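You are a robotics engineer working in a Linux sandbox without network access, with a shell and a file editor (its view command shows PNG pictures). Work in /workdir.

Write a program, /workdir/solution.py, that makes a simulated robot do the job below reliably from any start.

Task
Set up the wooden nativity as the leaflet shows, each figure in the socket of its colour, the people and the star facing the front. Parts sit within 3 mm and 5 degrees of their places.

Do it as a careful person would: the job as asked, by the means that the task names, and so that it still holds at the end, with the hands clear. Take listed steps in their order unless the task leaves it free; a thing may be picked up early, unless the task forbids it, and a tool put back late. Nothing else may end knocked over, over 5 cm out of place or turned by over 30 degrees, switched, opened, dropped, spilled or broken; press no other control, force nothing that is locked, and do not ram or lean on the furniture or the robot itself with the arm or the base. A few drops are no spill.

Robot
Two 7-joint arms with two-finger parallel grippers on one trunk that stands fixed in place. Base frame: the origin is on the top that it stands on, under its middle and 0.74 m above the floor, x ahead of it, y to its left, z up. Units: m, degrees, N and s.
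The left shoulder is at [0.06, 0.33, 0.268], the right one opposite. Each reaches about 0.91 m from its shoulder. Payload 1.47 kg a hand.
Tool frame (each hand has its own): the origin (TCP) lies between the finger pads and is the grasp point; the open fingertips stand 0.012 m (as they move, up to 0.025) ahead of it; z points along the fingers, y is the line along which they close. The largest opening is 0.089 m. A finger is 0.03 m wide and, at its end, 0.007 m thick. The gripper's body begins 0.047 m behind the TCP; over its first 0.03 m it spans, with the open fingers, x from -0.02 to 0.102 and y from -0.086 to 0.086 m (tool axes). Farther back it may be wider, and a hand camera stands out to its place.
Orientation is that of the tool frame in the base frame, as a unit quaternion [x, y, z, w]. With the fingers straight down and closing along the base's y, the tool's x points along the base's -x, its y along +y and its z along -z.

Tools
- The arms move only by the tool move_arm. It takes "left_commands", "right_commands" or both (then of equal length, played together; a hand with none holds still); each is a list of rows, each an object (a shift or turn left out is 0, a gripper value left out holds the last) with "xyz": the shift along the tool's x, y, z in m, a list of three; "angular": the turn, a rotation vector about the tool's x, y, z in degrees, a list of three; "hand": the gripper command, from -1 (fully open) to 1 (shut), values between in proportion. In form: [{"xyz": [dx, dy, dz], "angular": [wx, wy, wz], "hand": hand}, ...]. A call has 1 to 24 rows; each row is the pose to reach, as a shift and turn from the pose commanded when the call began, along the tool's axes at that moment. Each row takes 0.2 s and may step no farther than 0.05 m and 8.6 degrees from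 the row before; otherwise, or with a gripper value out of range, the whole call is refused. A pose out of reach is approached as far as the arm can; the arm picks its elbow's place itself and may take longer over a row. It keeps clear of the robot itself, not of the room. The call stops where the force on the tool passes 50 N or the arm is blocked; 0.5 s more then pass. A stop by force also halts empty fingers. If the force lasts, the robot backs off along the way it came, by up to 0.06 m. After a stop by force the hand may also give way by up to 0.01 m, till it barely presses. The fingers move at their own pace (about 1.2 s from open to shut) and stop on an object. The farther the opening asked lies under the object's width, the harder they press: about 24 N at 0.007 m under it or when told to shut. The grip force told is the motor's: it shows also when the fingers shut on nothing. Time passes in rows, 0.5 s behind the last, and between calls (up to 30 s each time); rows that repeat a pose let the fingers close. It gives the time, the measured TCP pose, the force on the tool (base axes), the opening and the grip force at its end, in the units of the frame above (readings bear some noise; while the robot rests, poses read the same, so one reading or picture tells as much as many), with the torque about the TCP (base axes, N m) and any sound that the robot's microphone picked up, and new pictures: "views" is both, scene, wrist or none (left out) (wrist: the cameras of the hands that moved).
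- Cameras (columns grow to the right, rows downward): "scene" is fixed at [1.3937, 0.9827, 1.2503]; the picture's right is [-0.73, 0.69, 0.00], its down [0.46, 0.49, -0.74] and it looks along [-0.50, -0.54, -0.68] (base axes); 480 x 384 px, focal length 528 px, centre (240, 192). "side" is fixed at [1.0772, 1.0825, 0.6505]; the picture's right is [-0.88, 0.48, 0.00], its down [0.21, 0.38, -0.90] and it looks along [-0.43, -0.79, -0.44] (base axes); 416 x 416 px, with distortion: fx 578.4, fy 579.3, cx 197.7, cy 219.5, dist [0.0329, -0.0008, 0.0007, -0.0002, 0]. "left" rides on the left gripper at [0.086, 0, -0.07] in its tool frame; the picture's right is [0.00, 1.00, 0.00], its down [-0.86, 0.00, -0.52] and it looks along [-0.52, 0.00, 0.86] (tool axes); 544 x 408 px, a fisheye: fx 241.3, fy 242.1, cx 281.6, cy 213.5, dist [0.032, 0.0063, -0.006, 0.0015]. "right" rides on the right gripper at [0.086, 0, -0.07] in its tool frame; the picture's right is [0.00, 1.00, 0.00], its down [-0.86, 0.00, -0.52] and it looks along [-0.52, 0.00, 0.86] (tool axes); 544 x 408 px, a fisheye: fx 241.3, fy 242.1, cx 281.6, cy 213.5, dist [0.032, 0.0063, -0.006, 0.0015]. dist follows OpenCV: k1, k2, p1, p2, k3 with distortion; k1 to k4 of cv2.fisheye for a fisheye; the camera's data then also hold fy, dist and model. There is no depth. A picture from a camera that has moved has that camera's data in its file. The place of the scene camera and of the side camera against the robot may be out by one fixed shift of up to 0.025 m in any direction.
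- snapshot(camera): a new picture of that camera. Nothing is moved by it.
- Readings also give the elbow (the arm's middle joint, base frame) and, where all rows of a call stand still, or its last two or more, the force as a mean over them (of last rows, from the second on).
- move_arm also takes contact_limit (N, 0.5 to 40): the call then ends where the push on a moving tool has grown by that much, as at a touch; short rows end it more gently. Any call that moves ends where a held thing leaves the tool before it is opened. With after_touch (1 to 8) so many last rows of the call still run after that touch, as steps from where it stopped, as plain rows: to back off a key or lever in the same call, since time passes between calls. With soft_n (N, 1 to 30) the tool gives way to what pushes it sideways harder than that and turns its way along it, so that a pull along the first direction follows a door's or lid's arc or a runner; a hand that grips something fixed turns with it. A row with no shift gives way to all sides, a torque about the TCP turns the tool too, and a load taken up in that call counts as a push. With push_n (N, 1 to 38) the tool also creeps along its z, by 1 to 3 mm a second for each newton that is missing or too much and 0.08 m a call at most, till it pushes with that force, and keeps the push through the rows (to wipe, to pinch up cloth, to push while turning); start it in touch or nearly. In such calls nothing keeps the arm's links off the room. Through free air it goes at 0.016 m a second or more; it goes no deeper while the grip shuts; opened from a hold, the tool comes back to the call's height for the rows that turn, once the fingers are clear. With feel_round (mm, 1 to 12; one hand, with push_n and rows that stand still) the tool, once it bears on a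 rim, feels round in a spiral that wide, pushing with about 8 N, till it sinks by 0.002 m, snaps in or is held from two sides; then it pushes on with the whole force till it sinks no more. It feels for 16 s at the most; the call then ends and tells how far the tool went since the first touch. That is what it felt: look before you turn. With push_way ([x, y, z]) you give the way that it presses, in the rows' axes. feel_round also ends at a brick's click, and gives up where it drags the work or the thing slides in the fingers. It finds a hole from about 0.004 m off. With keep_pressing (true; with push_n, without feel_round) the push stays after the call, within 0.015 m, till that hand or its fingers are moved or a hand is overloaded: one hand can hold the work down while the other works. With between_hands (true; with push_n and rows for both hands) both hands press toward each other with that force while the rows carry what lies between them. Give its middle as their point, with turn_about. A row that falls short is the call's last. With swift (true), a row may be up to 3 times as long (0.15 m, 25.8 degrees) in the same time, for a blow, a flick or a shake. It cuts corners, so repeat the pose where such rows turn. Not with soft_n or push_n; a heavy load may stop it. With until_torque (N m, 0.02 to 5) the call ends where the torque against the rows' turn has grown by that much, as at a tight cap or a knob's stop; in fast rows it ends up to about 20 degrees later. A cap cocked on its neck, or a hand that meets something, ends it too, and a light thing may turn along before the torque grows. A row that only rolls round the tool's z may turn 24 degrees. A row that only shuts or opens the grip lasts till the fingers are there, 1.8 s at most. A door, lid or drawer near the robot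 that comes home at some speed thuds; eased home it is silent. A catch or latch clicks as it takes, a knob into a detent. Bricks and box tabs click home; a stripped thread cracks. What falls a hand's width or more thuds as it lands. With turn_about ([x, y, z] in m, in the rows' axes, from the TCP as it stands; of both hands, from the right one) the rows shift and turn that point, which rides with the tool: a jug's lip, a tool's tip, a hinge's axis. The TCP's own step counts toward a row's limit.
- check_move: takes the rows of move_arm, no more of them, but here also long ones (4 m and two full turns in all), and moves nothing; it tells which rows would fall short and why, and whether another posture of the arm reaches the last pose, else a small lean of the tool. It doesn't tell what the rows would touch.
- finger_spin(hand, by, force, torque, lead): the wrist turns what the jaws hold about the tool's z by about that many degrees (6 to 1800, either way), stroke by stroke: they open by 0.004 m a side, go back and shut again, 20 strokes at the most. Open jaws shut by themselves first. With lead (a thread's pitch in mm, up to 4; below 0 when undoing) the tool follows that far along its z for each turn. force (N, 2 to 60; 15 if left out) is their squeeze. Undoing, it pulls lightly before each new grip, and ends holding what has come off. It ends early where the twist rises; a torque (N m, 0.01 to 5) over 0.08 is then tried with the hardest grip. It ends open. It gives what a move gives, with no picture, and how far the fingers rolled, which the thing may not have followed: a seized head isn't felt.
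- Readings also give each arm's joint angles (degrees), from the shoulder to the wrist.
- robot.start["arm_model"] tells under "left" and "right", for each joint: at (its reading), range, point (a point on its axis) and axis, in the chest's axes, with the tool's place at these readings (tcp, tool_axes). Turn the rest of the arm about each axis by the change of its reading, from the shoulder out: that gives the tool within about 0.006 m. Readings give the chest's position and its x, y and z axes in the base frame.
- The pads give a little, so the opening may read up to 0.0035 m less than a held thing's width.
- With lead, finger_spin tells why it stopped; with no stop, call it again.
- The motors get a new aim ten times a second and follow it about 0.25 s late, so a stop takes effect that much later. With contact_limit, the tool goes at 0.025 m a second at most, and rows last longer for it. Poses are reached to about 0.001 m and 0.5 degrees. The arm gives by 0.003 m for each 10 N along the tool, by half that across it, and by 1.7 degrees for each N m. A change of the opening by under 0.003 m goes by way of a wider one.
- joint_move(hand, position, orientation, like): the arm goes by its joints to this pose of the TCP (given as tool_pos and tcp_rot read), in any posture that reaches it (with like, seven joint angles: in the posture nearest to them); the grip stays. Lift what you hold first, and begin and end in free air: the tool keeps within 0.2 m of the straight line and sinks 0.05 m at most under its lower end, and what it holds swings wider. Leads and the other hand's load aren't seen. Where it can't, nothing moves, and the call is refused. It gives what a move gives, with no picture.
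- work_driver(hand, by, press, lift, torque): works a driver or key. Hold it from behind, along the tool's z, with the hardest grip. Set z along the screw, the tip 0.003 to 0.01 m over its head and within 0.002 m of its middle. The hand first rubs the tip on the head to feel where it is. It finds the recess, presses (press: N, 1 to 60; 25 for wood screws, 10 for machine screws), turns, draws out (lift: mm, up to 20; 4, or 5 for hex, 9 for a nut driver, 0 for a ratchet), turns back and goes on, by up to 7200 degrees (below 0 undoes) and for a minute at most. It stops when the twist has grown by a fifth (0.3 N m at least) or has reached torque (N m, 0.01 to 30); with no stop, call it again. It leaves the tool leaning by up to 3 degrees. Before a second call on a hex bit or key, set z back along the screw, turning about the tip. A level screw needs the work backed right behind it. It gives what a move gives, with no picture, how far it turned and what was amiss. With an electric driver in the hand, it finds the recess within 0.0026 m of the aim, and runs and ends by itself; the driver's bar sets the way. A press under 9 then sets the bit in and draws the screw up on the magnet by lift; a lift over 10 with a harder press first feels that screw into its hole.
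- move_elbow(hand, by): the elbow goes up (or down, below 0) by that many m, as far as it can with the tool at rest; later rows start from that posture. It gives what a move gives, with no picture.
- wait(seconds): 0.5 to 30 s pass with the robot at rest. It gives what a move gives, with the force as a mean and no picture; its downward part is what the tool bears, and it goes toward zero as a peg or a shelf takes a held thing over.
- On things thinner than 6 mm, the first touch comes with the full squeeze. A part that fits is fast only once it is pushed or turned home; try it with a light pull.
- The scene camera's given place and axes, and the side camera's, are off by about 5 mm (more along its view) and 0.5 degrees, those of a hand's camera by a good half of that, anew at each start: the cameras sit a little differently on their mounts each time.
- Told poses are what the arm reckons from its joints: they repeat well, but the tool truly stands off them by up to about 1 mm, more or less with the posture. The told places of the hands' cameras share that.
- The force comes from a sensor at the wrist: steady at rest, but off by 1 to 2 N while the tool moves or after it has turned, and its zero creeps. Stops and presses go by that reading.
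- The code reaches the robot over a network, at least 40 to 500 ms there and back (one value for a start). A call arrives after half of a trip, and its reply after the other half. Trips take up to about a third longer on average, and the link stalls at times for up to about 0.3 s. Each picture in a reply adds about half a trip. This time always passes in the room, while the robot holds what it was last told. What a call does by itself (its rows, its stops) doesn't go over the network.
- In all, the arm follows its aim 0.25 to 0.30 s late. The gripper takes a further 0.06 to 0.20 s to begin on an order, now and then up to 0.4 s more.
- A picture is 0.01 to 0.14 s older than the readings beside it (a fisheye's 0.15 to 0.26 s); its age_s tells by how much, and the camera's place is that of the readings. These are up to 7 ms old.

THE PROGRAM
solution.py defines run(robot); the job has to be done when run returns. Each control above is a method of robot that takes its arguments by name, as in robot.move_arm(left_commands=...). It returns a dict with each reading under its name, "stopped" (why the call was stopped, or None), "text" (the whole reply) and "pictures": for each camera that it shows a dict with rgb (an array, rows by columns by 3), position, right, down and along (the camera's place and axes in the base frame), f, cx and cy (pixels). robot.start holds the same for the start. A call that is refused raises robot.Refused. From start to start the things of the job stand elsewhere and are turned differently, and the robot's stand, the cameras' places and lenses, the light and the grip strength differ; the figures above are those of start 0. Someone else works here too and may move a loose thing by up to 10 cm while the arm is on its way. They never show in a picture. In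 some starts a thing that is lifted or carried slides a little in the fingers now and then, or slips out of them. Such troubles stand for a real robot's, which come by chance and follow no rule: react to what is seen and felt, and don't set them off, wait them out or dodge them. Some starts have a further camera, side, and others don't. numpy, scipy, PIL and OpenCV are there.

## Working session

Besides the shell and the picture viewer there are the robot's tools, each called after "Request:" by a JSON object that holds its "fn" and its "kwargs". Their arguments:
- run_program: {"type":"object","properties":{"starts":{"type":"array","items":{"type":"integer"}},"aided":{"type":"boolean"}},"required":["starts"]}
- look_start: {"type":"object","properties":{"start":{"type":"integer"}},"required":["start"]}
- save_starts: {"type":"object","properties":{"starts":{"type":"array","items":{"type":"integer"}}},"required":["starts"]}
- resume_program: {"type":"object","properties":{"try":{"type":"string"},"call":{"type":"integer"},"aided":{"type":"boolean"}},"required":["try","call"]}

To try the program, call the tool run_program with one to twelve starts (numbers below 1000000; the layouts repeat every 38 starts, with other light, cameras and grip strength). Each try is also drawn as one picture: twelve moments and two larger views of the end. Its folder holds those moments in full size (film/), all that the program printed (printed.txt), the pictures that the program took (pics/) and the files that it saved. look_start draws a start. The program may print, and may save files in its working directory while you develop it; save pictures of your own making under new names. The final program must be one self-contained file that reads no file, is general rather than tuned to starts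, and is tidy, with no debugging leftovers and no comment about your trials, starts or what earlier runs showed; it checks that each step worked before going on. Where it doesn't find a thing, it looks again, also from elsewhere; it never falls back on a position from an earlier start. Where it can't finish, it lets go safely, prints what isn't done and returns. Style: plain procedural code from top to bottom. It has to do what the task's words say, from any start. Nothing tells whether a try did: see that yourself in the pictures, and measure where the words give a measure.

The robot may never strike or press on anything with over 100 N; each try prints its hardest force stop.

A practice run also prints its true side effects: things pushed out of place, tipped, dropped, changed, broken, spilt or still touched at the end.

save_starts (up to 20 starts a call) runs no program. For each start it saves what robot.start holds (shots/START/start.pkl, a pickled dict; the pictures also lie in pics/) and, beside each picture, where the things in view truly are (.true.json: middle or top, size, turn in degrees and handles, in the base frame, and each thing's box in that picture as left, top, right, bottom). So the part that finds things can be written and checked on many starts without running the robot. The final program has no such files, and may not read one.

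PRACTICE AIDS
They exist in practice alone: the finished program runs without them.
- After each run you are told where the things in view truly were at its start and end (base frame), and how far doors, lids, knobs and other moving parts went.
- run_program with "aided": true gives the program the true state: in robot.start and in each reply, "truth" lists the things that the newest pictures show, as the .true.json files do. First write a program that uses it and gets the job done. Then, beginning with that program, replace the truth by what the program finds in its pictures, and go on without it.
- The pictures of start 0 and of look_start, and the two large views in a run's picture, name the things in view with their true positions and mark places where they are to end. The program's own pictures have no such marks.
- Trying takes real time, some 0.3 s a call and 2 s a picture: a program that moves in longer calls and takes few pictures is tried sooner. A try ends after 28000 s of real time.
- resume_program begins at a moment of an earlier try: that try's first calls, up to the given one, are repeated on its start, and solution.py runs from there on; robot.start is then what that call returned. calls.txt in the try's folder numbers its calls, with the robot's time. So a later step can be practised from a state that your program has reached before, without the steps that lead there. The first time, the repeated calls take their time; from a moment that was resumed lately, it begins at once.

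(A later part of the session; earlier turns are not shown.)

View /workdir/pics/a.png

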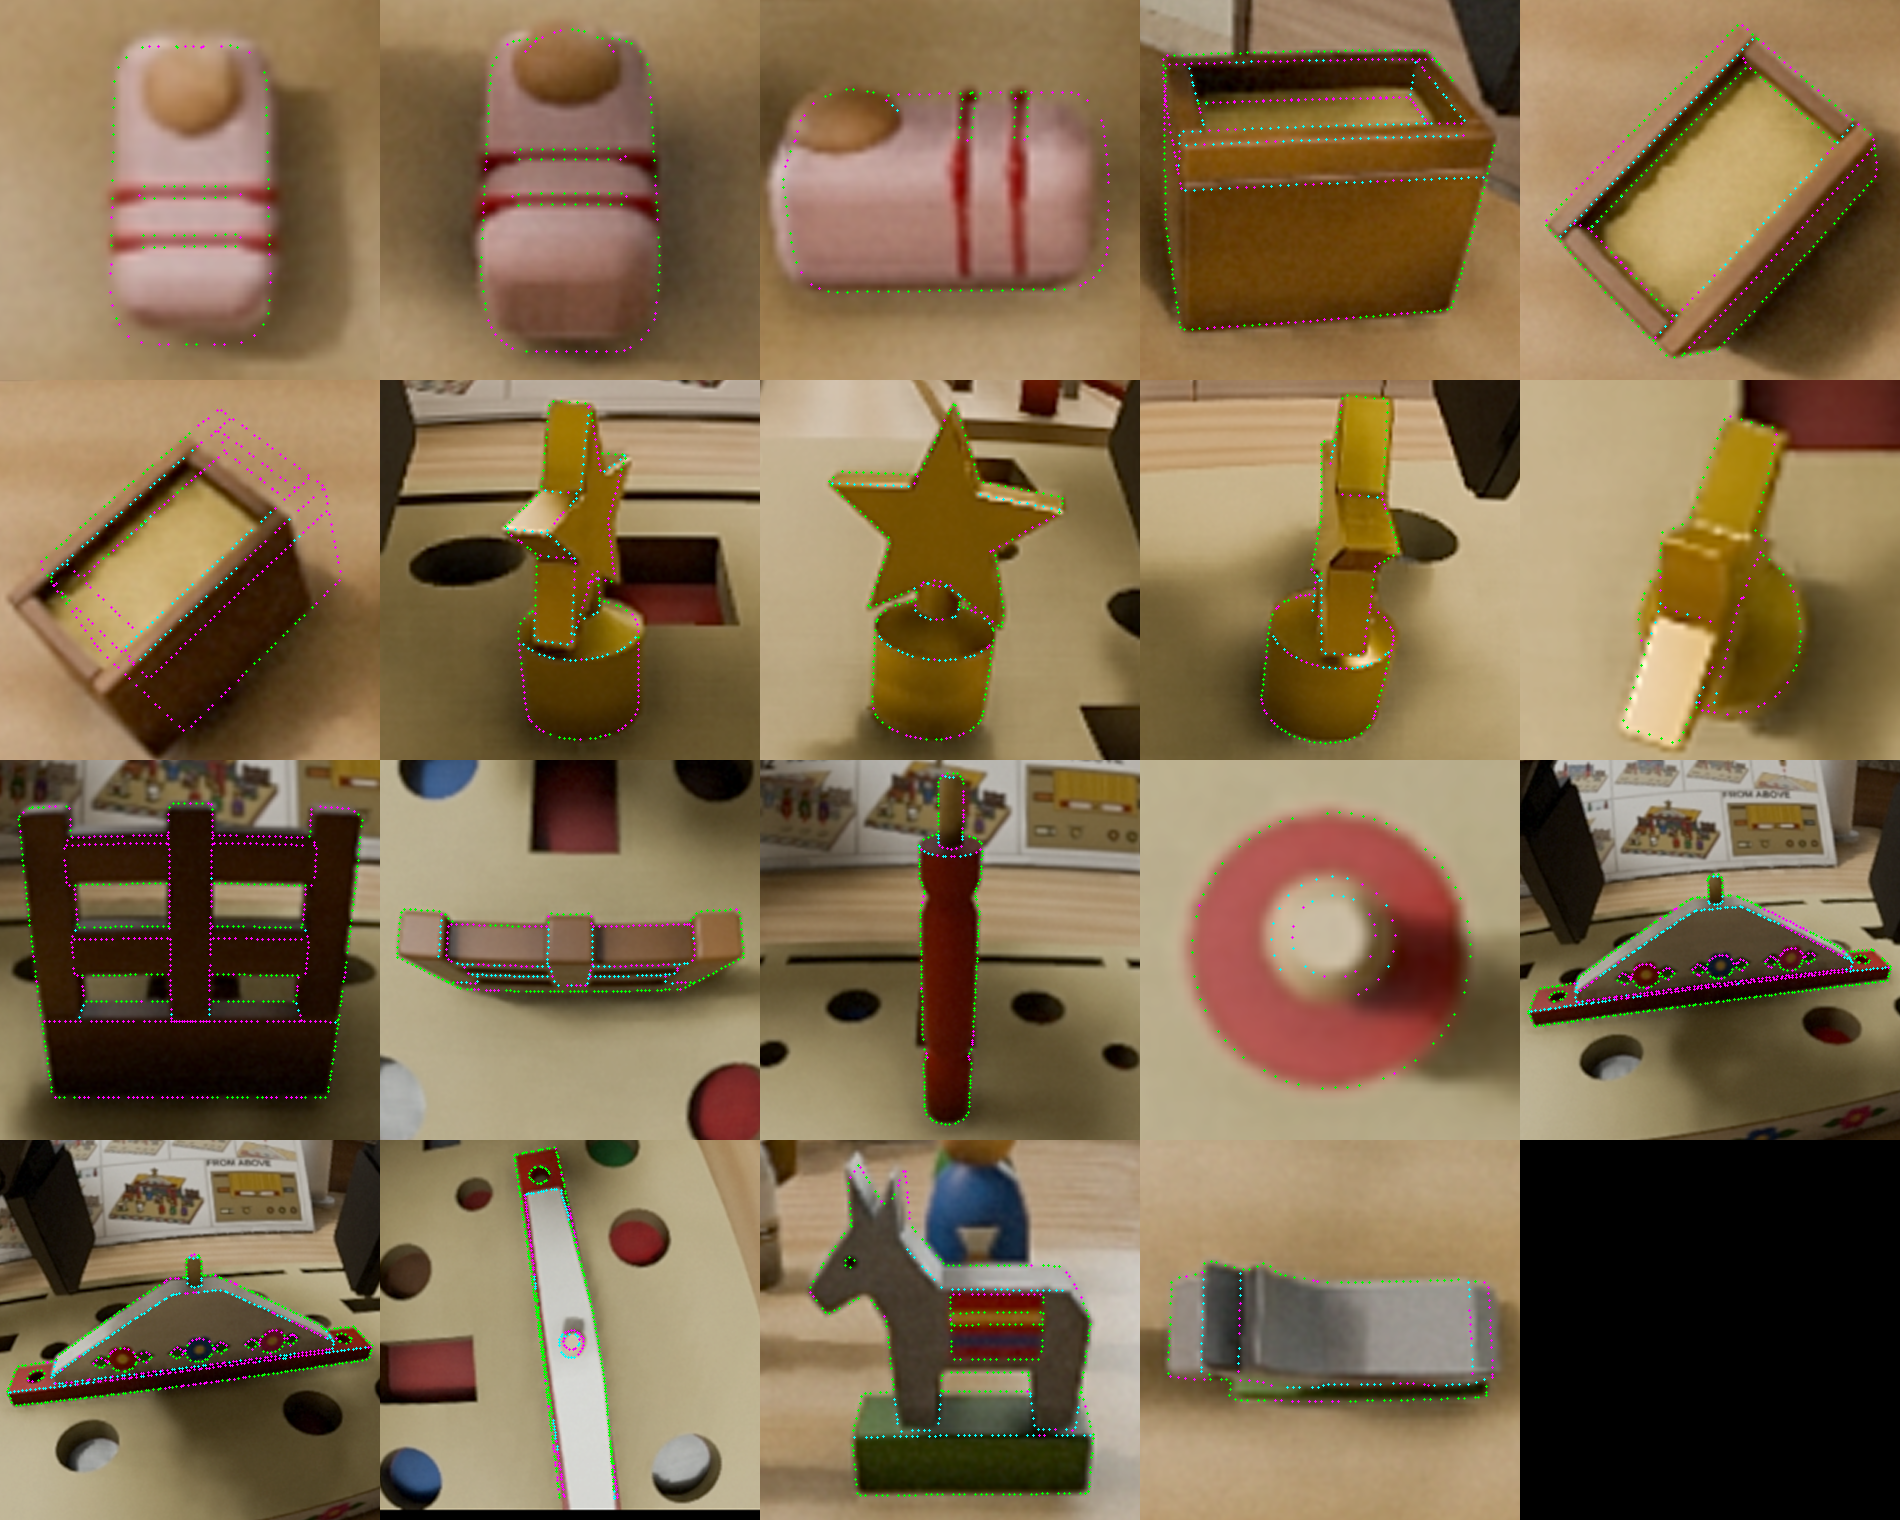

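```bash
cd /workdir; ls; ls dev src runs; wc src/*
```

```text
cam.py
dev
pics
runs
shots
solution.py
src
start0
tr.py
dev:
all.py
ba.py
ba2.py
base0.py
cal.pkl
lib.py
plinth_ba.py
t1.py
view.py

runs:
003_start0
004_start0
005_start0
005_start38
006_start0

src:
10_head.py
20_shapes.py
25_hand.py
30_vision.py
   77   303  2278 src/10_head.py
  284  1911 13843 src/20_shapes.py
   26   218  1242 src/25_hand.py
  179  1205  9829 src/30_vision.py
  566  3637 27192 total
```

```bash
cd /workdir; cat src/10_head.py src/20_shapes.py src/25_hand.py
```

```text
"""Set up the wooden nativity, step by step as its leaflet shows.

Every part is found by fitting its shape to the hand cameras' pictures.  A grip is chosen that is
clear of all else both where the part is and where it goes, the part is measured again in the
fingers, eased into its place, and checked there.

Lengths are in mm and angles in degrees; poses are 4 x 4 matrices in the base frame.  A part's own
frame has its origin under the middle of its foot, z up, and its front towards -y.
"""
import itertools
from types import SimpleNamespace as Record

import cv2
import numpy as np
from scipy.spatial.transform import Rotation

HANDS = ("left", "right")
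SIDE = {"left": 1, "right": -1}
OTHER = {"left": "right", "right": "left"}
UP = np.array([0.0, 0.0, 1.0])


# ---------------------------------------------------------------- poses

def shift(x=0.0, y=0.0, z=0.0):
    pose = np.eye(4)
    pose[:3, 3] = x, y, z
    return pose


def turn(x=0.0, y=0.0, z=0.0):
    """The turn with this rotation vector."""
    pose = np.eye(4)
    pose[:3, :3] = cv2.Rodrigues(np.radians([float(x), float(y), float(z)]))[0]
    return pose


def inverse(pose):
    return np.linalg.inv(pose)


def moved(pose, points):
    return np.asarray(points, float) @ pose[:3, :3].T + pose[:3, 3]


def unit(vectors):
    return vectors / (np.linalg.norm(vectors, axis=-1, keepdims=True) + 1e-12)


def heading(vector):
    return np.degrees(np.arctan2(vector[1], vector[0]))


def bearing(angle):
    return turn(z=angle)[:3, 0]


def tilt(pose):
    return np.degrees(np.arccos(np.clip(pose[2, 2], -1, 1)))


def turn_between(first, second):
    """The rotation vector, in base axes, that turns the first pose into the second."""
    return Rotation.from_matrix(second[:3, :3] @ first[:3, :3].T).as_rotvec(degrees=True)


def gap(first, second, point=(0, 0, 0)):
    """How far apart two poses of one thing are: at one of its points, and in angle."""
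    return (np.linalg.norm(moved(first, point) - moved(second, point)),
            np.linalg.norm(turn_between(first, second)))


def tool_pose(position, yaw, lean=0.0):
    """Fingers down and the camera on the side of yaw; a lean swings the fingers to that side."""
    return shift(*position) @ turn(z=yaw) @ turn(x=180) @ turn(y=lean)


# ---------------------------------------------------------------- shapes

PAINT = {
    "blue": (45, 90, 160), "green": (45, 115, 55), "purple": (105, 60, 145), "red": (170, 35, 30),
    "brown": (105, 62, 34), "white": (195, 192, 185), "cream": (200, 190, 165),
    "grey": (120, 122, 126), "orange": (205, 112, 50), "pink": (205, 160, 168),
    "gold": (185, 140, 45), "skin": (180, 130, 85), "black": (25, 22, 22), "straw": (200, 165, 85),
    "hay": (190, 170, 100), "night": (30, 42, 72), "hill": (78, 56, 66), "peg": (190, 165, 125),
    "sand": (185, 172, 128), "hole": (45, 28, 20), "paper": (190, 185, 178)}
PAINTS = list(PAINT)
SPACING = 1.0
LIFT = 0.05


def ring(x, y, radius, count=20):
    angles = np.arange(count) * 2 * np.pi / count
    return np.c_[x + radius * np.cos(angles), y + radius * np.sin(angles)]


def oblong(x0, x1, y0, y1):
    return np.array([(x0, y0), (x1, y0), (x1, y1), (x0, y1)], float)


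def cut_into_triangles(outline):
    """Corner numbers of the triangles that fill an anticlockwise outline."""
    def area(a, b, c):
        (x0, y0), (x1, y1), (x2, y2) = outline[a], outline[b], outline[c]
        return (x1 - x0) * (y2 - y0) - (y1 - y0) * (x2 - x0)

    left, triangles = list(range(len(outline))), []
    while len(left) > 2:
        ears = ((left[i - 2], left[i - 1], left[i]) for i in range(len(left)))
        a, b, c = next((a, b, c) for a, b, c in ears if area(a, b, c) > 0 and not any(
            min(area(a, b, p), area(b, c, p), area(c, a, p)) > 0 for p in left))
        triangles.append((a, b, c))
        left.remove(b)
    return triangles


def lathe(profile, paint, at=(0, 0, 0), sides=24):
    """A turned solid: (radius, height) from the bottom up, with one paint or one for each step."""
    paints = [paint] * len(profile) if isinstance(paint, str) else paint
    rings = [np.c_[ring(0, 0, radius, sides), np.full(sides, z)] + at for radius, z in profile]
    faces = []
    for low, high, colour in zip(rings, rings[1:], paints):
        for i in range(sides):
            faces += [((low[i - 1], low[i], high[i]), colour, None),
                      ((low[i - 1], high[i], high[i - 1]), colour, None)]
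    return faces


def ball(radius, at, paint):
    angles = np.linspace(0, np.pi, 10)
    return lathe(np.c_[np.sin(angles), -np.cos(angles)].round(6) * radius, paint, at, 18)


def board(outline, y0, y1, paint):
    """A solid sawn from a board: its anticlockwise outline in (x, z), between two values of y."""
    front, back = ([(x, y, z) for x, z in outline] for y in (y0, y1))
    corners = []
    for a, b, c in cut_into_triangles(outline):
        corners += [(front[a], front[b], front[c]), (back[c], back[b], back[a])]
    for i in range(len(outline)):
        corners += [(front[i], front[i - 1], back[i - 1]), (front[i], back[i - 1], back[i])]
    return [(triangle, paint, None) for triangle in corners]


def block(x0, x1, y0, y1, z0, z1, paint):
    return board(oblong(x0, x1, z0, z1), y0, y1, paint)


def patch(outline, place, paint, ground):
    """A painted patch; place maps a corner of its outline onto the surface."""
    corners = [place(*corner) for corner in outline]
    return [([corners[i] for i in triangle], paint, ground)
            for triangle in cut_into_triangles(outline)]


def on_front(outline, y, paint, ground):
    return patch(outline, lambda x, z: (x, y - LIFT, z), paint, ground)


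def on_top(outline, z, paint, ground):
    return patch(outline, lambda x, y: (x, y, z + LIFT), paint, ground)


def on_round(outline, radius, paint, ground):
    return patch(outline, lambda x, z: (x, -np.sqrt(radius ** 2 - x ** 2), z), paint, ground)


def mirrored(solid, factors):
    return [(np.array(corners)[::-1] * factors, paint, ground) for corners, paint, ground in solid]


def make_shape(solids):
    """Join solids and patches into one shape, with points along its edges and over its skin."""
    corners, paints, flat, sides = [], [], [], {}
    for number, solid in enumerate(solids):
        for triangle, paint, ground in solid:
            keys = [tuple(corner) for corner in np.round(triangle, 3).tolist()]
            if len(set(keys)) == 3:
                for i in range(3):
                    key = (number, ground) + tuple(sorted((keys[i - 1], keys[i])))
                    sides.setdefault(key, []).append(len(corners))
                corners.append(triangle)
                paints.append(PAINTS.index(paint))
                flat.append(ground is not None)
    corners, paints, flat = np.array(corners, float), np.array(paints), np.array(flat)
    spans = np.cross(corners[:, 1] - corners[:, 0], corners[:, 2] - corners[:, 0])
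    normals, areas = unit(spans), np.linalg.norm(spans, axis=1) / 2

    ends = np.array([key[2:] for key in sides])
    faces = np.array([(pair[0], pair[-1]) for pair in sides.values()])
    beside = paints[faces]
    beside[:, 1] = [PAINTS.index(key[1]) if len(pair) == 1 and key[1] else paints[pair[-1]]
                    for key, pair in sides.items()]
    bend = (normals[faces[:, 0]] * normals[faces[:, 1]]).sum(1)
    real = (beside[:, 0] != beside[:, 1]) | ((bend < 0.9999) & ~flat[faces[:, 0]])
    lengths = np.linalg.norm(ends[:, 1] - ends[:, 0], axis=1)
    counts = np.ceil(lengths / SPACING).astype(int) * real
    edge = np.repeat(np.arange(len(ends)), counts)
    along = np.concatenate([(np.arange(n) + 0.5) / n for n in counts if n])[:, None]
    edges = Record(points=ends[edge, 0] * (1 - along) + ends[edge, 1] * along,
                   ways=unit(ends[edge, 1] - ends[edge, 0]), faces=faces[edge],
                   paints=beside[edge], sharp=bend[edge] < 0.6, flat=flat[faces[edge, 0]],
                   lengths=lengths[edge] / counts[edge])

    random = np.random.default_rng(0)
    weights = areas * ~flat
    face = random.choice(len(areas), int(np.clip(weights.sum() / 12, 400, 1500)),
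                         p=weights / weights.sum())
    points = np.einsum("ij,ijk->ik", random.dirichlet([1, 1, 1], len(face)), corners[face])
    skin = Record(points=points, normals=normals[face], paints=paints[face])
    for i in np.flatnonzero(flat):
        a, b, c = corners[i]
        u, v, height = np.linalg.solve(np.c_[b - a, c - a, normals[i]], (points - a).T)
        skin.paints[(u > 0) & (v > 0) & (u + v < 1) & (abs(height) < 1)] = paints[i]

    cloud = np.r_[corners.reshape(-1, 3), edges.points, points]
    low, high = cloud.min(0), cloud.max(0)
    middle, radius = (low + high) / 2, np.linalg.norm(high - low) / 2
    cloud = cloud[np.argsort(-np.linalg.norm((cloud - middle) / (high - low), axis=1))]
    cells = np.round((cloud - middle) / max(6, radius / 14))
    return Record(corners=corners, normals=normals, solid=corners[~flat], edges=edges, skin=skin,
                  cloud=cloud[np.unique(cells, axis=0, return_index=True)[1]],
                  low=low, high=high, middle=middle, radius=radius)


def person(robe, trim, extras):
    body = lathe([(0, 0), (11.3, 0), (12, 0.8), (12, 12.8), (12, 14.6), (12, 17.6), (12, 19.4),
                  (12, 30), (11.6, 34), (9.6, 42), (6, 46.2), (0, 46.2)],
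                 [robe] * 3 + [trim, "black", trim] + [robe] * 5)
    eyes = [on_round(ring(x, 55, 1, 6), 8.7, "black", "skin") for x in (-3.3, 3.3)]
    chest = [on_round([(-2.1, 29.2), (2.1, 29.2), (4.5, 35), (0, 35.01), (-4.5, 35)], 12.1, trim, robe),
             on_round(ring(0, 26.6, 3, 10), 12.1, "skin", robe)]
    return make_shape([body, ball(8.5, (0, 0, 53.5), "skin")] + eyes + chest + extras)


def king(robe, trim):
    crown = [(0, 58.5), (7.3, 58.5), (8.8, 68), (7.8, 68), (0, 65)]
    return person(robe, trim, [lathe(crown, "gold")])


def angel():
    wing = board([(3, 26), (17, 31), (19, 51), (3, 42.5)], 11.3, 14.2, "gold")
    halo = lathe([(0, 62.4), (8.3, 62.4), (8.3, 64.4), (0, 64.4)], "gold")
    return person("white", "gold", [wing, mirrored(wing, (-1, 1, 1)), halo])


def animal(back, eye, paint, facing):
    legs = [(-18, 12), (-11, 12), (-10, 23), (5, 23), (6, 12), (13, 12)]
    marks = [on_front(oblong(-11.6, 3.4, 25.4, 36.9), -7, "red", paint),
             on_front(oblong(-11.6, 3.4, 31.6, 33.7), -7 - LIFT, "gold", "red"),
             on_front(ring(*eye, 1, 6), -7, "black", paint)]
    solids = [block(-21, 21, -9, 9, 0, 12, "green"), board(legs + back, -7, 7, paint)]
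    solids += marks + [mirrored(mark, (1, -1, 1)) for mark in marks]
    return make_shape(solids if facing > 0 else [mirrored(s, (-1, 1, 1)) for s in solids])


def manger():
    rims = [block(x, x + 3, -19, 19, 22, 28, "brown") for x in (-12, 9)]
    rims += [block(-9, 9, y, y + 3, 22, 28, "brown") for y in (-19, 16)]
    return make_shape(rims + [block(-12, 12, -19, 19, 0, 22, "brown"),
                              on_top(oblong(-9, 9, -16, 16), 22, "hay", "brown")])


def baby():
    quarter = np.linspace(0, np.pi / 2, 4)
    profile = [(4 * np.sin(a), 4 - 4 * np.cos(a)) for a in quarter]
    profile += [(radius, 16 - z) for radius, z in profile[::-1]]
    profile = [(0, 0)] + [(max(radius, 0.1), z) for radius, z in profile] + [(0, 16)]
    bundle = []
    for corners, paint, _ in lathe(profile, "pink", sides=16):
        corners = moved(turn(z=11.25), corners)
        bundle.append((corners + np.sign(corners.round(6)) * (4, 11, 0), paint, None))
    bands = [on_top(oblong(-5, 5, y - 0.6, y + 0.6), 16, "red", "pink") for y in (-2, -7)]
    return make_shape([bundle, ball(5.5, (0, 9, 13), "skin")] + bands)


def fence():
    solids = [block(-28, 28, -4, 4, 0, 17.5, "brown")]
    solids += [block(x, x + 7, -4, 4, 17.5, 56, "brown") for x in (-28, -3.5, 21)]
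    solids += [block(x, x + 17.5, -3, 3, z, z + 7, "brown") for x in (-21, 3.5) for z in (26.5, 43.5)]
    return make_shape(solids)


def wall():
    hills = [(-79, 30), (79, 30), (79, 44), (66, 56), (48, 42), (13, 73), (-19, 40), (-47, 64)]
    return make_shape([
        block(-80, 80, -4, 4, 0, 98, "white"),
        on_front(oblong(-79, 79, 13, 97), -4, "night", "white"),
        on_front(hills, -4 - LIFT, "hill", "night"),
        on_front(oblong(-79, 79, 13, 30), -4 - LIFT, "green", "green"),
        on_front([(-55, 55.5), (-37, 55.5), (-47, 64.5)], -4 - 2 * LIFT, "white", "night"),
        on_front([(4, 63), (13, 65), (25, 62), (13, 73.5)], -4 - 2 * LIFT, "white", "night")])


def post():
    return make_shape([lathe(
        [(0, 0), (7.3, 0), (8, 0.8), (8, 22), (6.5, 26), (8, 32), (8, 79), (6.5, 85), (8, 89),
         (8, 98), (3, 98), (3, 114.5), (2, 116), (0, 116)], ["red"] * 10 + ["peg"] * 3)])


def roof():
    holes = [on_top(ring(x, -33, 4), 6, "hole", "straw") for x in (-72, 72)]
    under = [patch(ring(x, -33, 4), lambda u, v: (u, -66 - v, -LIFT), "hole", "straw")
             for x in (-72, 72)]
    return make_shape([block(-98, 98, -47, 47, 0, 6, "straw")] + holes + under)


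def gable():
    solids = [block(-84, 84, -9, 9, 0, 8, "red"),
              board([(-62, 8), (62, 8), (62, 12), (9, 42), (-9, 42), (-62, 12)], -7, 7, "white"),
              lathe([(0, 42), (2.8, 42), (2.8, 51.5), (1.8, 53), (0, 53)], "peg")]
    solids += [on_top(ring(x, 0, 4), 8, "hole", "red") for x in (-72, 72)]
    for x, paint in ((-31, "red"), (0, "blue"), (31, "red")):
        solids.append(on_front(ring(x, 16, 5.8, 12), -7, paint, "white"))
        solids += [on_front(ring(x + leaf, 16, 3, 4), -7, "green", "white") for leaf in (-9, 9)]
    return make_shape(solids)


def star():
    points = ring(0, 0, 1, 10)[:, ::-1] * (-1, 1) * np.tile([15.5, 6.7], 5)[:, None] + (0, 28.5)
    cap = lathe([(0, 0), (8.3, 0), (8.3, 13), (3, 16), (3, 21), (0, 21)], "gold")
    return make_shape([cap, board(points, -2.5, 2.5, "gold")])


def plinth():
    slots = [(0, 78, 80.5, 4.5), (-121, 78, 28.5, 4.5), (121, 78, 28.5, 4.5), (0, 32, 12.5, 19.5),
             (-121, 22, 21.5, 9.5), (121, 22, 21.5, 9.5), (-118, -56, 21.5, 9.5)]
    holes = [oblong(x - a, x + a, y - b, y + b) for x, y, a, b in slots]
    holes += [ring(x, 40, 12.55, 28) for x in (-41, 41)] + [ring(x, 8, 8.5) for x in (-72, 72)]
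    holes += [ring(x, -56, 12.55, 28) for x in (-48, 40, 85, 130)]
    return make_shape([block(-160, 160, -95, 95, 0, 20, "sand")]
                      + [on_top(hole, 20, "hole", "sand") for hole in holes])


def leaflet():
    return make_shape([[(moved(turn(x=-30.5), corners), paint, None)
                        for corners, paint, _ in block(-214, 214, 0, 2, 0, 305, "paper")]])


def all_shapes():
    hat = [(0, 58.8), (11.8, 58.8), (11.8, 60.8), (7, 61), (6.3, 66), (0, 67)]
    cap = [(0, 57), (9, 57), (7.3, 63), (2, 69.5), (0, 70)]
    return {
        "plinth": plinth(), "leaflet": leaflet(), "manger": manger(), "baby": baby(),
        "mother": person("blue", "white", [lathe(hat, "white")]),
        "father": person("brown", "gold", [lathe(cap, "red")]), "angel": angel(),
        "red king": king("red", "gold"), "green king": king("green", "white"),
        "purple king": king("purple", "gold"),
        "ox": animal([(14.6, 26), (22.5, 27), (25.3, 32), (23.7, 36), (20.3, 42), (23.2, 49),
                      (17.5, 44), (14.6, 44.7), (10.6, 48), (10.6, 42), (2.7, 43.2), (-17, 39.4),
                      (-20.5, 33.4)], (19, 35.8), "orange", 1),
        "donkey": animal([(14, 33), (17, 37.2), (23.6, 34), (26.2, 38.4), (18.6, 48.2), (18.7, 56),
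                          (15, 49), (13.5, 49.5), (11, 55), (10.4, 45), (4.5, 37.7), (-16, 37.5),
                          (-19.5, 32.2)], (19.2, 42.7), "grey", -1),
        "llama": animal([(15, 31.3), (16.2, 54), (23.3, 55.3), (24, 59.2), (16.5, 63.8),
                         (15.2, 70.5), (13, 63.2), (9.7, 61.3), (7.7, 38.4), (-15, 37.3),
                         (-20, 40.4), (-19, 26.3)], (17.2, 59.3), "cream", 1),
        "fence": fence(), "wall": wall(), "post": post(), "roof": roof(), "gable": gable(),
        "star": star()}


# ---------------------------------------------------------------- the hand

WIDEST = 88.8
CAMERA = shift(86, 0, -70) @ turn(y=-31.15) @ turn(z=90)


def fingertip(opening):
    """How far the fingertips stand ahead of the TCP: the fingers swing on 55 mm links."""
    return np.sqrt(55 ** 2 - (opening / 2 - 8.9) ** 2) - 30


def hand_boxes(opening):
    """Middles and half sizes of boxes that hold the fingers, body and camera, in tool axes."""
    pad, tip = opening / 2, fingertip(opening)
    knuckle, bend = 53 + 0.39 * opening, -32 - 0.37 * opening
    finger = [(-15, 15, pad, pad + 7, tip - 13, tip), (-15, 15, pad, pad + 14, tip - 42, tip - 13),
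              (-14, 14, pad + 1, pad + 26, tip - 56, tip - 42),
              (-8, 8, pad + 10, (pad + 26 + knuckle) / 2, bend - 10, tip - 50),
              (-8, 8, 40, knuckle, bend - 20, bend + 7)]
    boxes = finger + [(x0, x1, -y1, -y0, z0, z1) for x0, x1, y0, y1, z0, z1 in finger]
    boxes += [(-27, 27, -52, 52, -80, -45), (-37, 37, -51, 51, -150, -80),
              (-59, -30, -18, 18, -117, -77), (68, 108, -17, 17, -100, -61), (35, 85, -8, 8, -126, -86)]
    boxes = np.array(boxes, float).reshape(-1, 3, 2)
    return boxes.mean(2), (boxes[..., 1] - boxes[..., 0]) / 2
```

```bash
cd /workdir; cat src/30_vision.py dev/lib.py dev/t1.py
```

```text
# ---------------------------------------------------------------- pictures

def project(view, points):
    """Where points appear in a hand camera's fisheye picture."""
    local = (points - view.pose[:3, 3]) @ view.pose[:3, :3]
    off_axis = np.hypot(local[..., 0], local[..., 1]) + 1e-9
    angle = np.minimum(np.arctan2(off_axis, local[..., 2]), 1.6)
    bent = angle * (1 + angle ** 2 * np.polyval(view.dist[::-1], angle ** 2))
    return local[..., :2] * (bent / off_axis)[..., None] * view.focal + view.centre


def sample(image, pixels):
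    grid = np.asarray(pixels, np.float32).reshape(len(pixels), -1, 2)
    values = cv2.remap(image, grid, None, cv2.INTER_LINEAR)
    return values.reshape(pixels.shape[:-1] + image.shape[2:])


def look_up(image, pixels):
    """The nearest pixels' values; outside the picture, those of its border."""
    columns = np.clip(pixels[..., 0] + 0.5, 0, image.shape[1] - 1).astype(int)
    rows = np.clip(pixels[..., 1] + 0.5, 0, image.shape[0] - 1).astype(int)
    return image[rows, columns]


def make_view(picture, mount, opening):
    """A picture with its camera; mount is how the camera truly sits against its told pose."""
    told = shift(*np.array(picture["position"]) * 1000)
    axes = np.c_[picture["right"], picture["down"], picture["along"]]
    told[:3, :3] = Rotation.from_matrix(axes).as_matrix()
    rgb = np.asarray(picture["rgb"], np.float32) / 255
    view = Record(told=told, pose=told @ mount, rgb=rgb, light=cv2.GaussianBlur(rgb ** 2.2, (0, 0), 0.6),
                  focal=np.array([picture["f"], picture["fy"]]), dist=np.array(picture["dist"]),
                  centre=np.array([picture["cx"], picture["cy"]]) - 0.5, odds={}, tints=None)
    rows, columns = np.indices(rgb.shape[:2])
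    clear = np.hypot(columns - view.centre[0], rows - view.centre[1]) < 1.11 * view.focal[0]
    clear = np.pad(clear[4:-4, 4:-4], 4).astype(np.uint8)
    steps = np.array(list(itertools.product(np.linspace(-1, 1, 5), repeat=3)))
    for middle, half in zip(*hand_boxes(opening)):
        if abs(middle[0]) < 10:
            outline = project(view, moved(view.pose @ inverse(CAMERA), middle + half * steps))
            outline = cv2.convexHull(outline.astype(np.int32))
            cv2.fillConvexPoly(clear, outline, 0)
    view.clear = cv2.erode(clear, np.ones((5, 5), np.uint8)) > 0
    return view


def hidden(eye, points, triangles, slack=0.6):
    """Which points have one of the triangles between themselves and the eye."""
    rays, spokes = (points - eye).astype(np.float32), (triangles - eye).astype(np.float32)
    walls = np.cross(spokes[:, [1, 2, 0]], spokes[:, [2, 0, 1]])
    volumes = (walls[:, 0] * spokes[:, 0]).sum(1)
    walls = walls[volumes < -1e-3] / volumes[volumes < -1e-3, None, None]
    u, v, w = (rays @ walls[:, i].T for i in range(3))
    beyond = 1 + slack / np.linalg.norm(rays, axis=1, keepdims=True)
    return ((u > 0) & (v > 0) & (w > 0) & (u + v + w > beyond)).any(1)


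def in_sight(view, shape, pose, points, others):
    """Which of a shape's points the camera sees; others are (shape, pose) that may be in the way."""
    eye, world = view.pose[:3, 3], moved(pose, points)
    seen = look_up(view.clear, project(view, world))
    for other, place in [(shape, pose)] + list(others):
        middle = moved(place, other.middle) - eye
        near = seen & (np.linalg.norm(np.cross(unit(world - eye), middle), axis=1) < other.radius)
        if near.any():
            back = inverse(place)
            seen[near] = ~hidden(moved(back, eye), moved(back, world[near]), other.solid)
    return seen


def expected_edges(view, shape, pose, others):
    """Points on the outlines, creases and painted borders that a view should show."""
    edges, eye = shape.edges, moved(inverse(pose), view.pose[:3, 3])
    facing = (unit(eye - shape.corners[:, 0]) * shape.normals).sum(1)[edges.faces]
    outline = (facing[:, 0] * facing[:, 1] < 0) & ~edges.flat
    painted = edges.paints[:, 0] != edges.paints[:, 1]
    chosen = np.flatnonzero(outline | ((facing.min(1) > 0.2) & (painted | edges.sharp)))
    rays = edges.points[chosen] - eye
    spans = np.linalg.norm(np.cross(edges.ways[chosen], rays), axis=1) / (rays ** 2).sum(1)
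    run = np.cumsum(spans * edges.lengths[chosen] * view.focal[0])
    chosen = chosen[np.unique(run // max(2.0, run[-1] / 700), return_index=True)[1]]
    chosen = chosen[in_sight(view, shape, pose, edges.points[chosen], others)]
    points, ways = edges.points[chosen], edges.ways[chosen]
    near_side = facing[chosen].argmax(1)
    outward = unit(np.cross(ways, points - eye))
    inner = shape.corners[edges.faces[chosen, near_side]].mean(1) - points
    outward *= -np.sign((outward * inner).sum(1))[:, None]
    past = eye + (points + 0.7 * outward - eye) * 3
    free = outline[chosen] & ~hidden(eye, past, shape.solid)
    return Record(points=points, ways=ways, outward=outward, free=free,
                  inside=edges.paints[chosen, near_side], flat=edges.flat[chosen],
                  outside=np.where(painted[chosen] & ~outline[chosen],
                                   edges.paints[chosen, 1 - near_side], -1),
                  weights=np.where(free | painted[chosen], 1.0, 0.35))


def find_edges(view, pose, edges, reach):
    """Note, across each expected edge, where the picture has edges and how well they suit it."""
    edges.pixels = project(view, moved(pose, edges.points))
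    along = unit(project(view, moved(pose, edges.points + 0.1 * edges.ways)) - edges.pixels)
    outward = project(view, moved(pose, edges.points + 0.1 * edges.outward)) - edges.pixels
    edges.across = unit(outward - along * (outward * along).sum(1, keepdims=True))
    steps = np.arange(-reach - 1, reach + 1.1, 0.5)
    line = edges.pixels[:, None] + edges.across[:, None] * steps[:, None]
    light = sum(sample(view.light, line + along[:, None] * aside) for aside in (-1, 0, 1)) / 3
    rise = light[:, 2:] - light[:, :-2]
    slope = np.linalg.norm(rise / np.sqrt(light.mean(1, keepdims=True) + 0.01), axis=2)
    before, here, after = slope[:, :-2], slope[:, 1:-1], slope[:, 2:]
    peak = (here > before) & (here >= after)
    edges.offsets = steps[2:-2] + peak * 0.25 * (after - before) / np.maximum(
        2 * here - before - after, 1e-9)
    change = (rise / (light[:, 2:] + light[:, :-2] + 0.012))[:, 1:-1]
    contrast = (change ** 2).sum(2)
    edges.merits = peak * contrast / (contrast + 0.1 ** 2) * look_up(view.clear, line[:, 2:-2])

    paints = (np.array(list(PAINT.values())) / 255) ** 2.2
    inside, outside = paints[edges.inside], paints[edges.outside]
    agreement = (unit(change) * unit((outside - inside) / (outside + inside))[:, None]).sum(2)
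    known = (edges.outside >= 0) & (edges.inside != PAINTS.index("hole"))
    edges.merits[known] *= np.clip(0.3 + agreement[known], 0.02, 1)


def match_edges(view, pose, edges, blur):
    """For each edge: how many pixels off the likeliest picture edge lies, and how sure that is."""
    now = ((project(view, moved(pose, edges.points)) - edges.pixels) * edges.across).sum(1)
    misses = edges.offsets - now[:, None]
    votes = edges.merits ** 2 * np.exp(-0.5 * (misses / blur) ** 2)
    total = votes.sum(1) + 1e-9
    return (votes * misses).sum(1) / total, total / (total + 0.1)


def nudged(pose, frame, change):
    """A pose after a small shift and turn (six numbers) along and about the axes of a frame."""
    return frame @ shift(*change[:3]) @ turn(*change[3:]) @ inverse(frame) @ pose


def edge_slopes(view, pose, edges, frame):
    """How far each edge moves across itself, in pixels, for each of the six numbers of a nudge."""
    world = moved(pose, edges.points)
    pixels = project(view, world[:, None] + np.r_[np.zeros((1, 3)), np.eye(3) * 0.01])
    pull = ((pixels[:, 1:] - pixels[:, :1]) * edges.across[:, None]).sum(2) * 100
    lever = np.radians(np.cross(world - frame[:3, 3], pull))
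    return np.c_[pull @ frame[:3, :3], lever @ frame[:3, :3]]


def fit(shape, pose, views, play, others=(), frame=None, reaches=(6, 3)):
    """Fit a shape's edges to the views.

    play is how far the pose may be off, along and about the axes of the frame (by default the
    base's axes at the shape's origin).  The result has the pose, the share of the edges that the
    pictures bear out, their number, and the doubt that is left in the six numbers.
    """
    frame = shift(*pose[:3, 3]) if frame is None else frame
    stiffness = np.diag(1 / np.maximum(play, 1e-4) ** 2)
    start, change, sights, normal = pose, np.zeros(6), [], stiffness
    for reach in reaches:
        sights = [(view, expected_edges(view, shape, pose, others)) for view in views]
        sights = [(view, edges) for view, edges in sights if len(edges.points) > 5]
        for view, edges in sights:
            find_edges(view, pose, edges, reach)
            edges.slopes = edge_slopes(view, pose, edges, frame)
        for blur in np.repeat(np.geomspace(reach / 2, max(reach / 6, 0.55), 3), 2):
            normal, pull = stiffness.copy(), -stiffness @ change
            for view, edges in sights:
                misses, trust = match_edges(view, pose, edges, blur)
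                weighted = edges.slopes.T * trust * edges.weights / max(blur, 1) ** 2
                normal += weighted @ edges.slopes
                pull += weighted @ misses
            change += np.linalg.solve(normal, pull)
            pose = nudged(start, frame, change)
    borne_out = count = 0.0
    for view, edges in sights:
        edges.misses, edges.trust = match_edges(view, pose, edges, 0.5)
        borne_out += edges.trust @ edges.weights
        count += edges.weights.sum()
    return Record(pose=pose, support=borne_out / (count + 5), count=count, sights=sights,
                  change=change, doubt=np.sqrt(np.diag(np.linalg.inv(normal))))


import glob,json,pickle,time,sys
from PIL import Image
exec(compile(''.join(open(f).read() for f in sorted(glob.glob('/workdir/src/*.py'))),'/workdir/dev/all.py','exec'))
open('/workdir/dev/all.py','w').write(''.join(open(f).read() for f in sorted(glob.glob('/workdir/src/*.py'))))
np.set_printoptions(precision=2,suppress=True,linewidth=200)
def loadpic(f):
    c=json.load(open(f));c['rgb']=np.array(Image.open(f[:-4]+'png').convert('RGB'));return c
def V(run,h):
    d=pickle.load(open('/workdir/dev/cal.pkl','rb'))[run[4:],h]
    return [make_view(loadpic(f),shift(*d[:3])@turn(*d[3:]),88.8) for f in sorted(glob.glob(f'/workdir/runs/{run}/pics/*_{h}.json'))[1:]]
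def overlay(view,shape,pose,edges=None,size=380,others=(),dots=True):
    px=project(view,moved(pose,shape.cloud));px=np.clip(px,0,[544,408]);c=(px.min(0)+px.max(0))/2;r=(px.max(0)-px.min(0)).max()/2+7;s=size/2/r
    M=np.array([[-s,0,size/2+s*c[0]],[0,-s,size/2+s*c[1]]])
    im=cv2.warpAffine((view.rgb**.75*255).astype('u1'),M,(size,size),flags=cv2.INTER_CUBIC)
    if edges is None: edges=expected_edges(view,shape,pose,others);edges.trust=np.ones(len(edges.points))
    if dots:
      for p,t,w in zip(project(view,moved(pose,edges.points)),edges.trust,edges.weights):
        q=M@[*p,1];cv2.circle(im,(int(round(q[0])),int(round(q[1]))),1,((0,255,0) if w==1 else (0,255,255)) if t>.5 else (255,0,255),-1)
    return im
def sheet(ims,n=5,name='/workdir/pics/a.png'):
    h=max(i.shape[0] for i in ims);w=max(i.shape[1] for i in ims)
    ims=[np.pad(i,((0,h-i.shape[0]),(0,w-i.shape[1]),(0,0))) for i in ims];ims+=[ims[0]*0]*(-len(ims)%n)
    Image.fromarray(np.vstack([np.hstack(ims[i:i+n]) for i in range(0,len(ims),n)])).save(name)
def P(x,y,z,yaw): return shift(x,y,z)@turn(z=yaw)
def desc(T): return f"({T[0,3]:.1f},{T[1,3]:.1f},{T[2,3]:.1f}) yaw {heading(T[:3,0]):.1f} tilt {tilt(T):.1f}"
from lib import *
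t=time.time();S=all_shapes();print(time.time()-t,{k:(len(s.solid),len(s.cloud)) for k,s in S.items()})
c=V('004_start0','left')[9:];l=V('003_start0','left');m=V('005_start0','left')[9:];a=V('005_start0','right');b=V('005_start38','right');r3=V('003_start0','right');r6=V('006_start0','right')
jobs={'purple king':(P(534,64,20,90),c[0:4]),'mother':(P(534,64,20,90),c[4:7]),'angel':(P(534,64,20,90),c[7:11]),'father':(P(534,64,20,90),c[11:14]),
'ox':(P(572,294,8,90),c[14:16]),'donkey':(P(572,369,8,90),c[16:18]),'llama':(P(572,444,8,90),c[18:20]),'baby':(P(635,408,8,90),c[20:23]),'manger':(P(689,191,0,50),m+[l[21]]),
'star':(P(524.7,53,20,167),a[9:13]),'fence':(P(535,65,20,90),b[13:15]),'post':(P(535,65,20,90),b[15:17]),'gable':(P(535,64,20,90),b[17:20]),'wall':(P(429,-267,8,90),[r3[1],r6[2]]),'roof':(P(615,-266,28,90),r6[:2])}
if __name__=='__main__':
  ims=[]
  for k in sys.argv[1:]:
    T,vs=jobs[k];t=time.time();f=fit(S[k],T,vs,[3,3,.5,0,0,10],reaches=(8,4,3));print(k,desc(f.pose),round(f.support,2),f.count,f.doubt,round(time.time()-t,2))
    ims+=[overlay(v,S[k],f.pose,e) for v,e in f.sights]
  sheet(ims)
```

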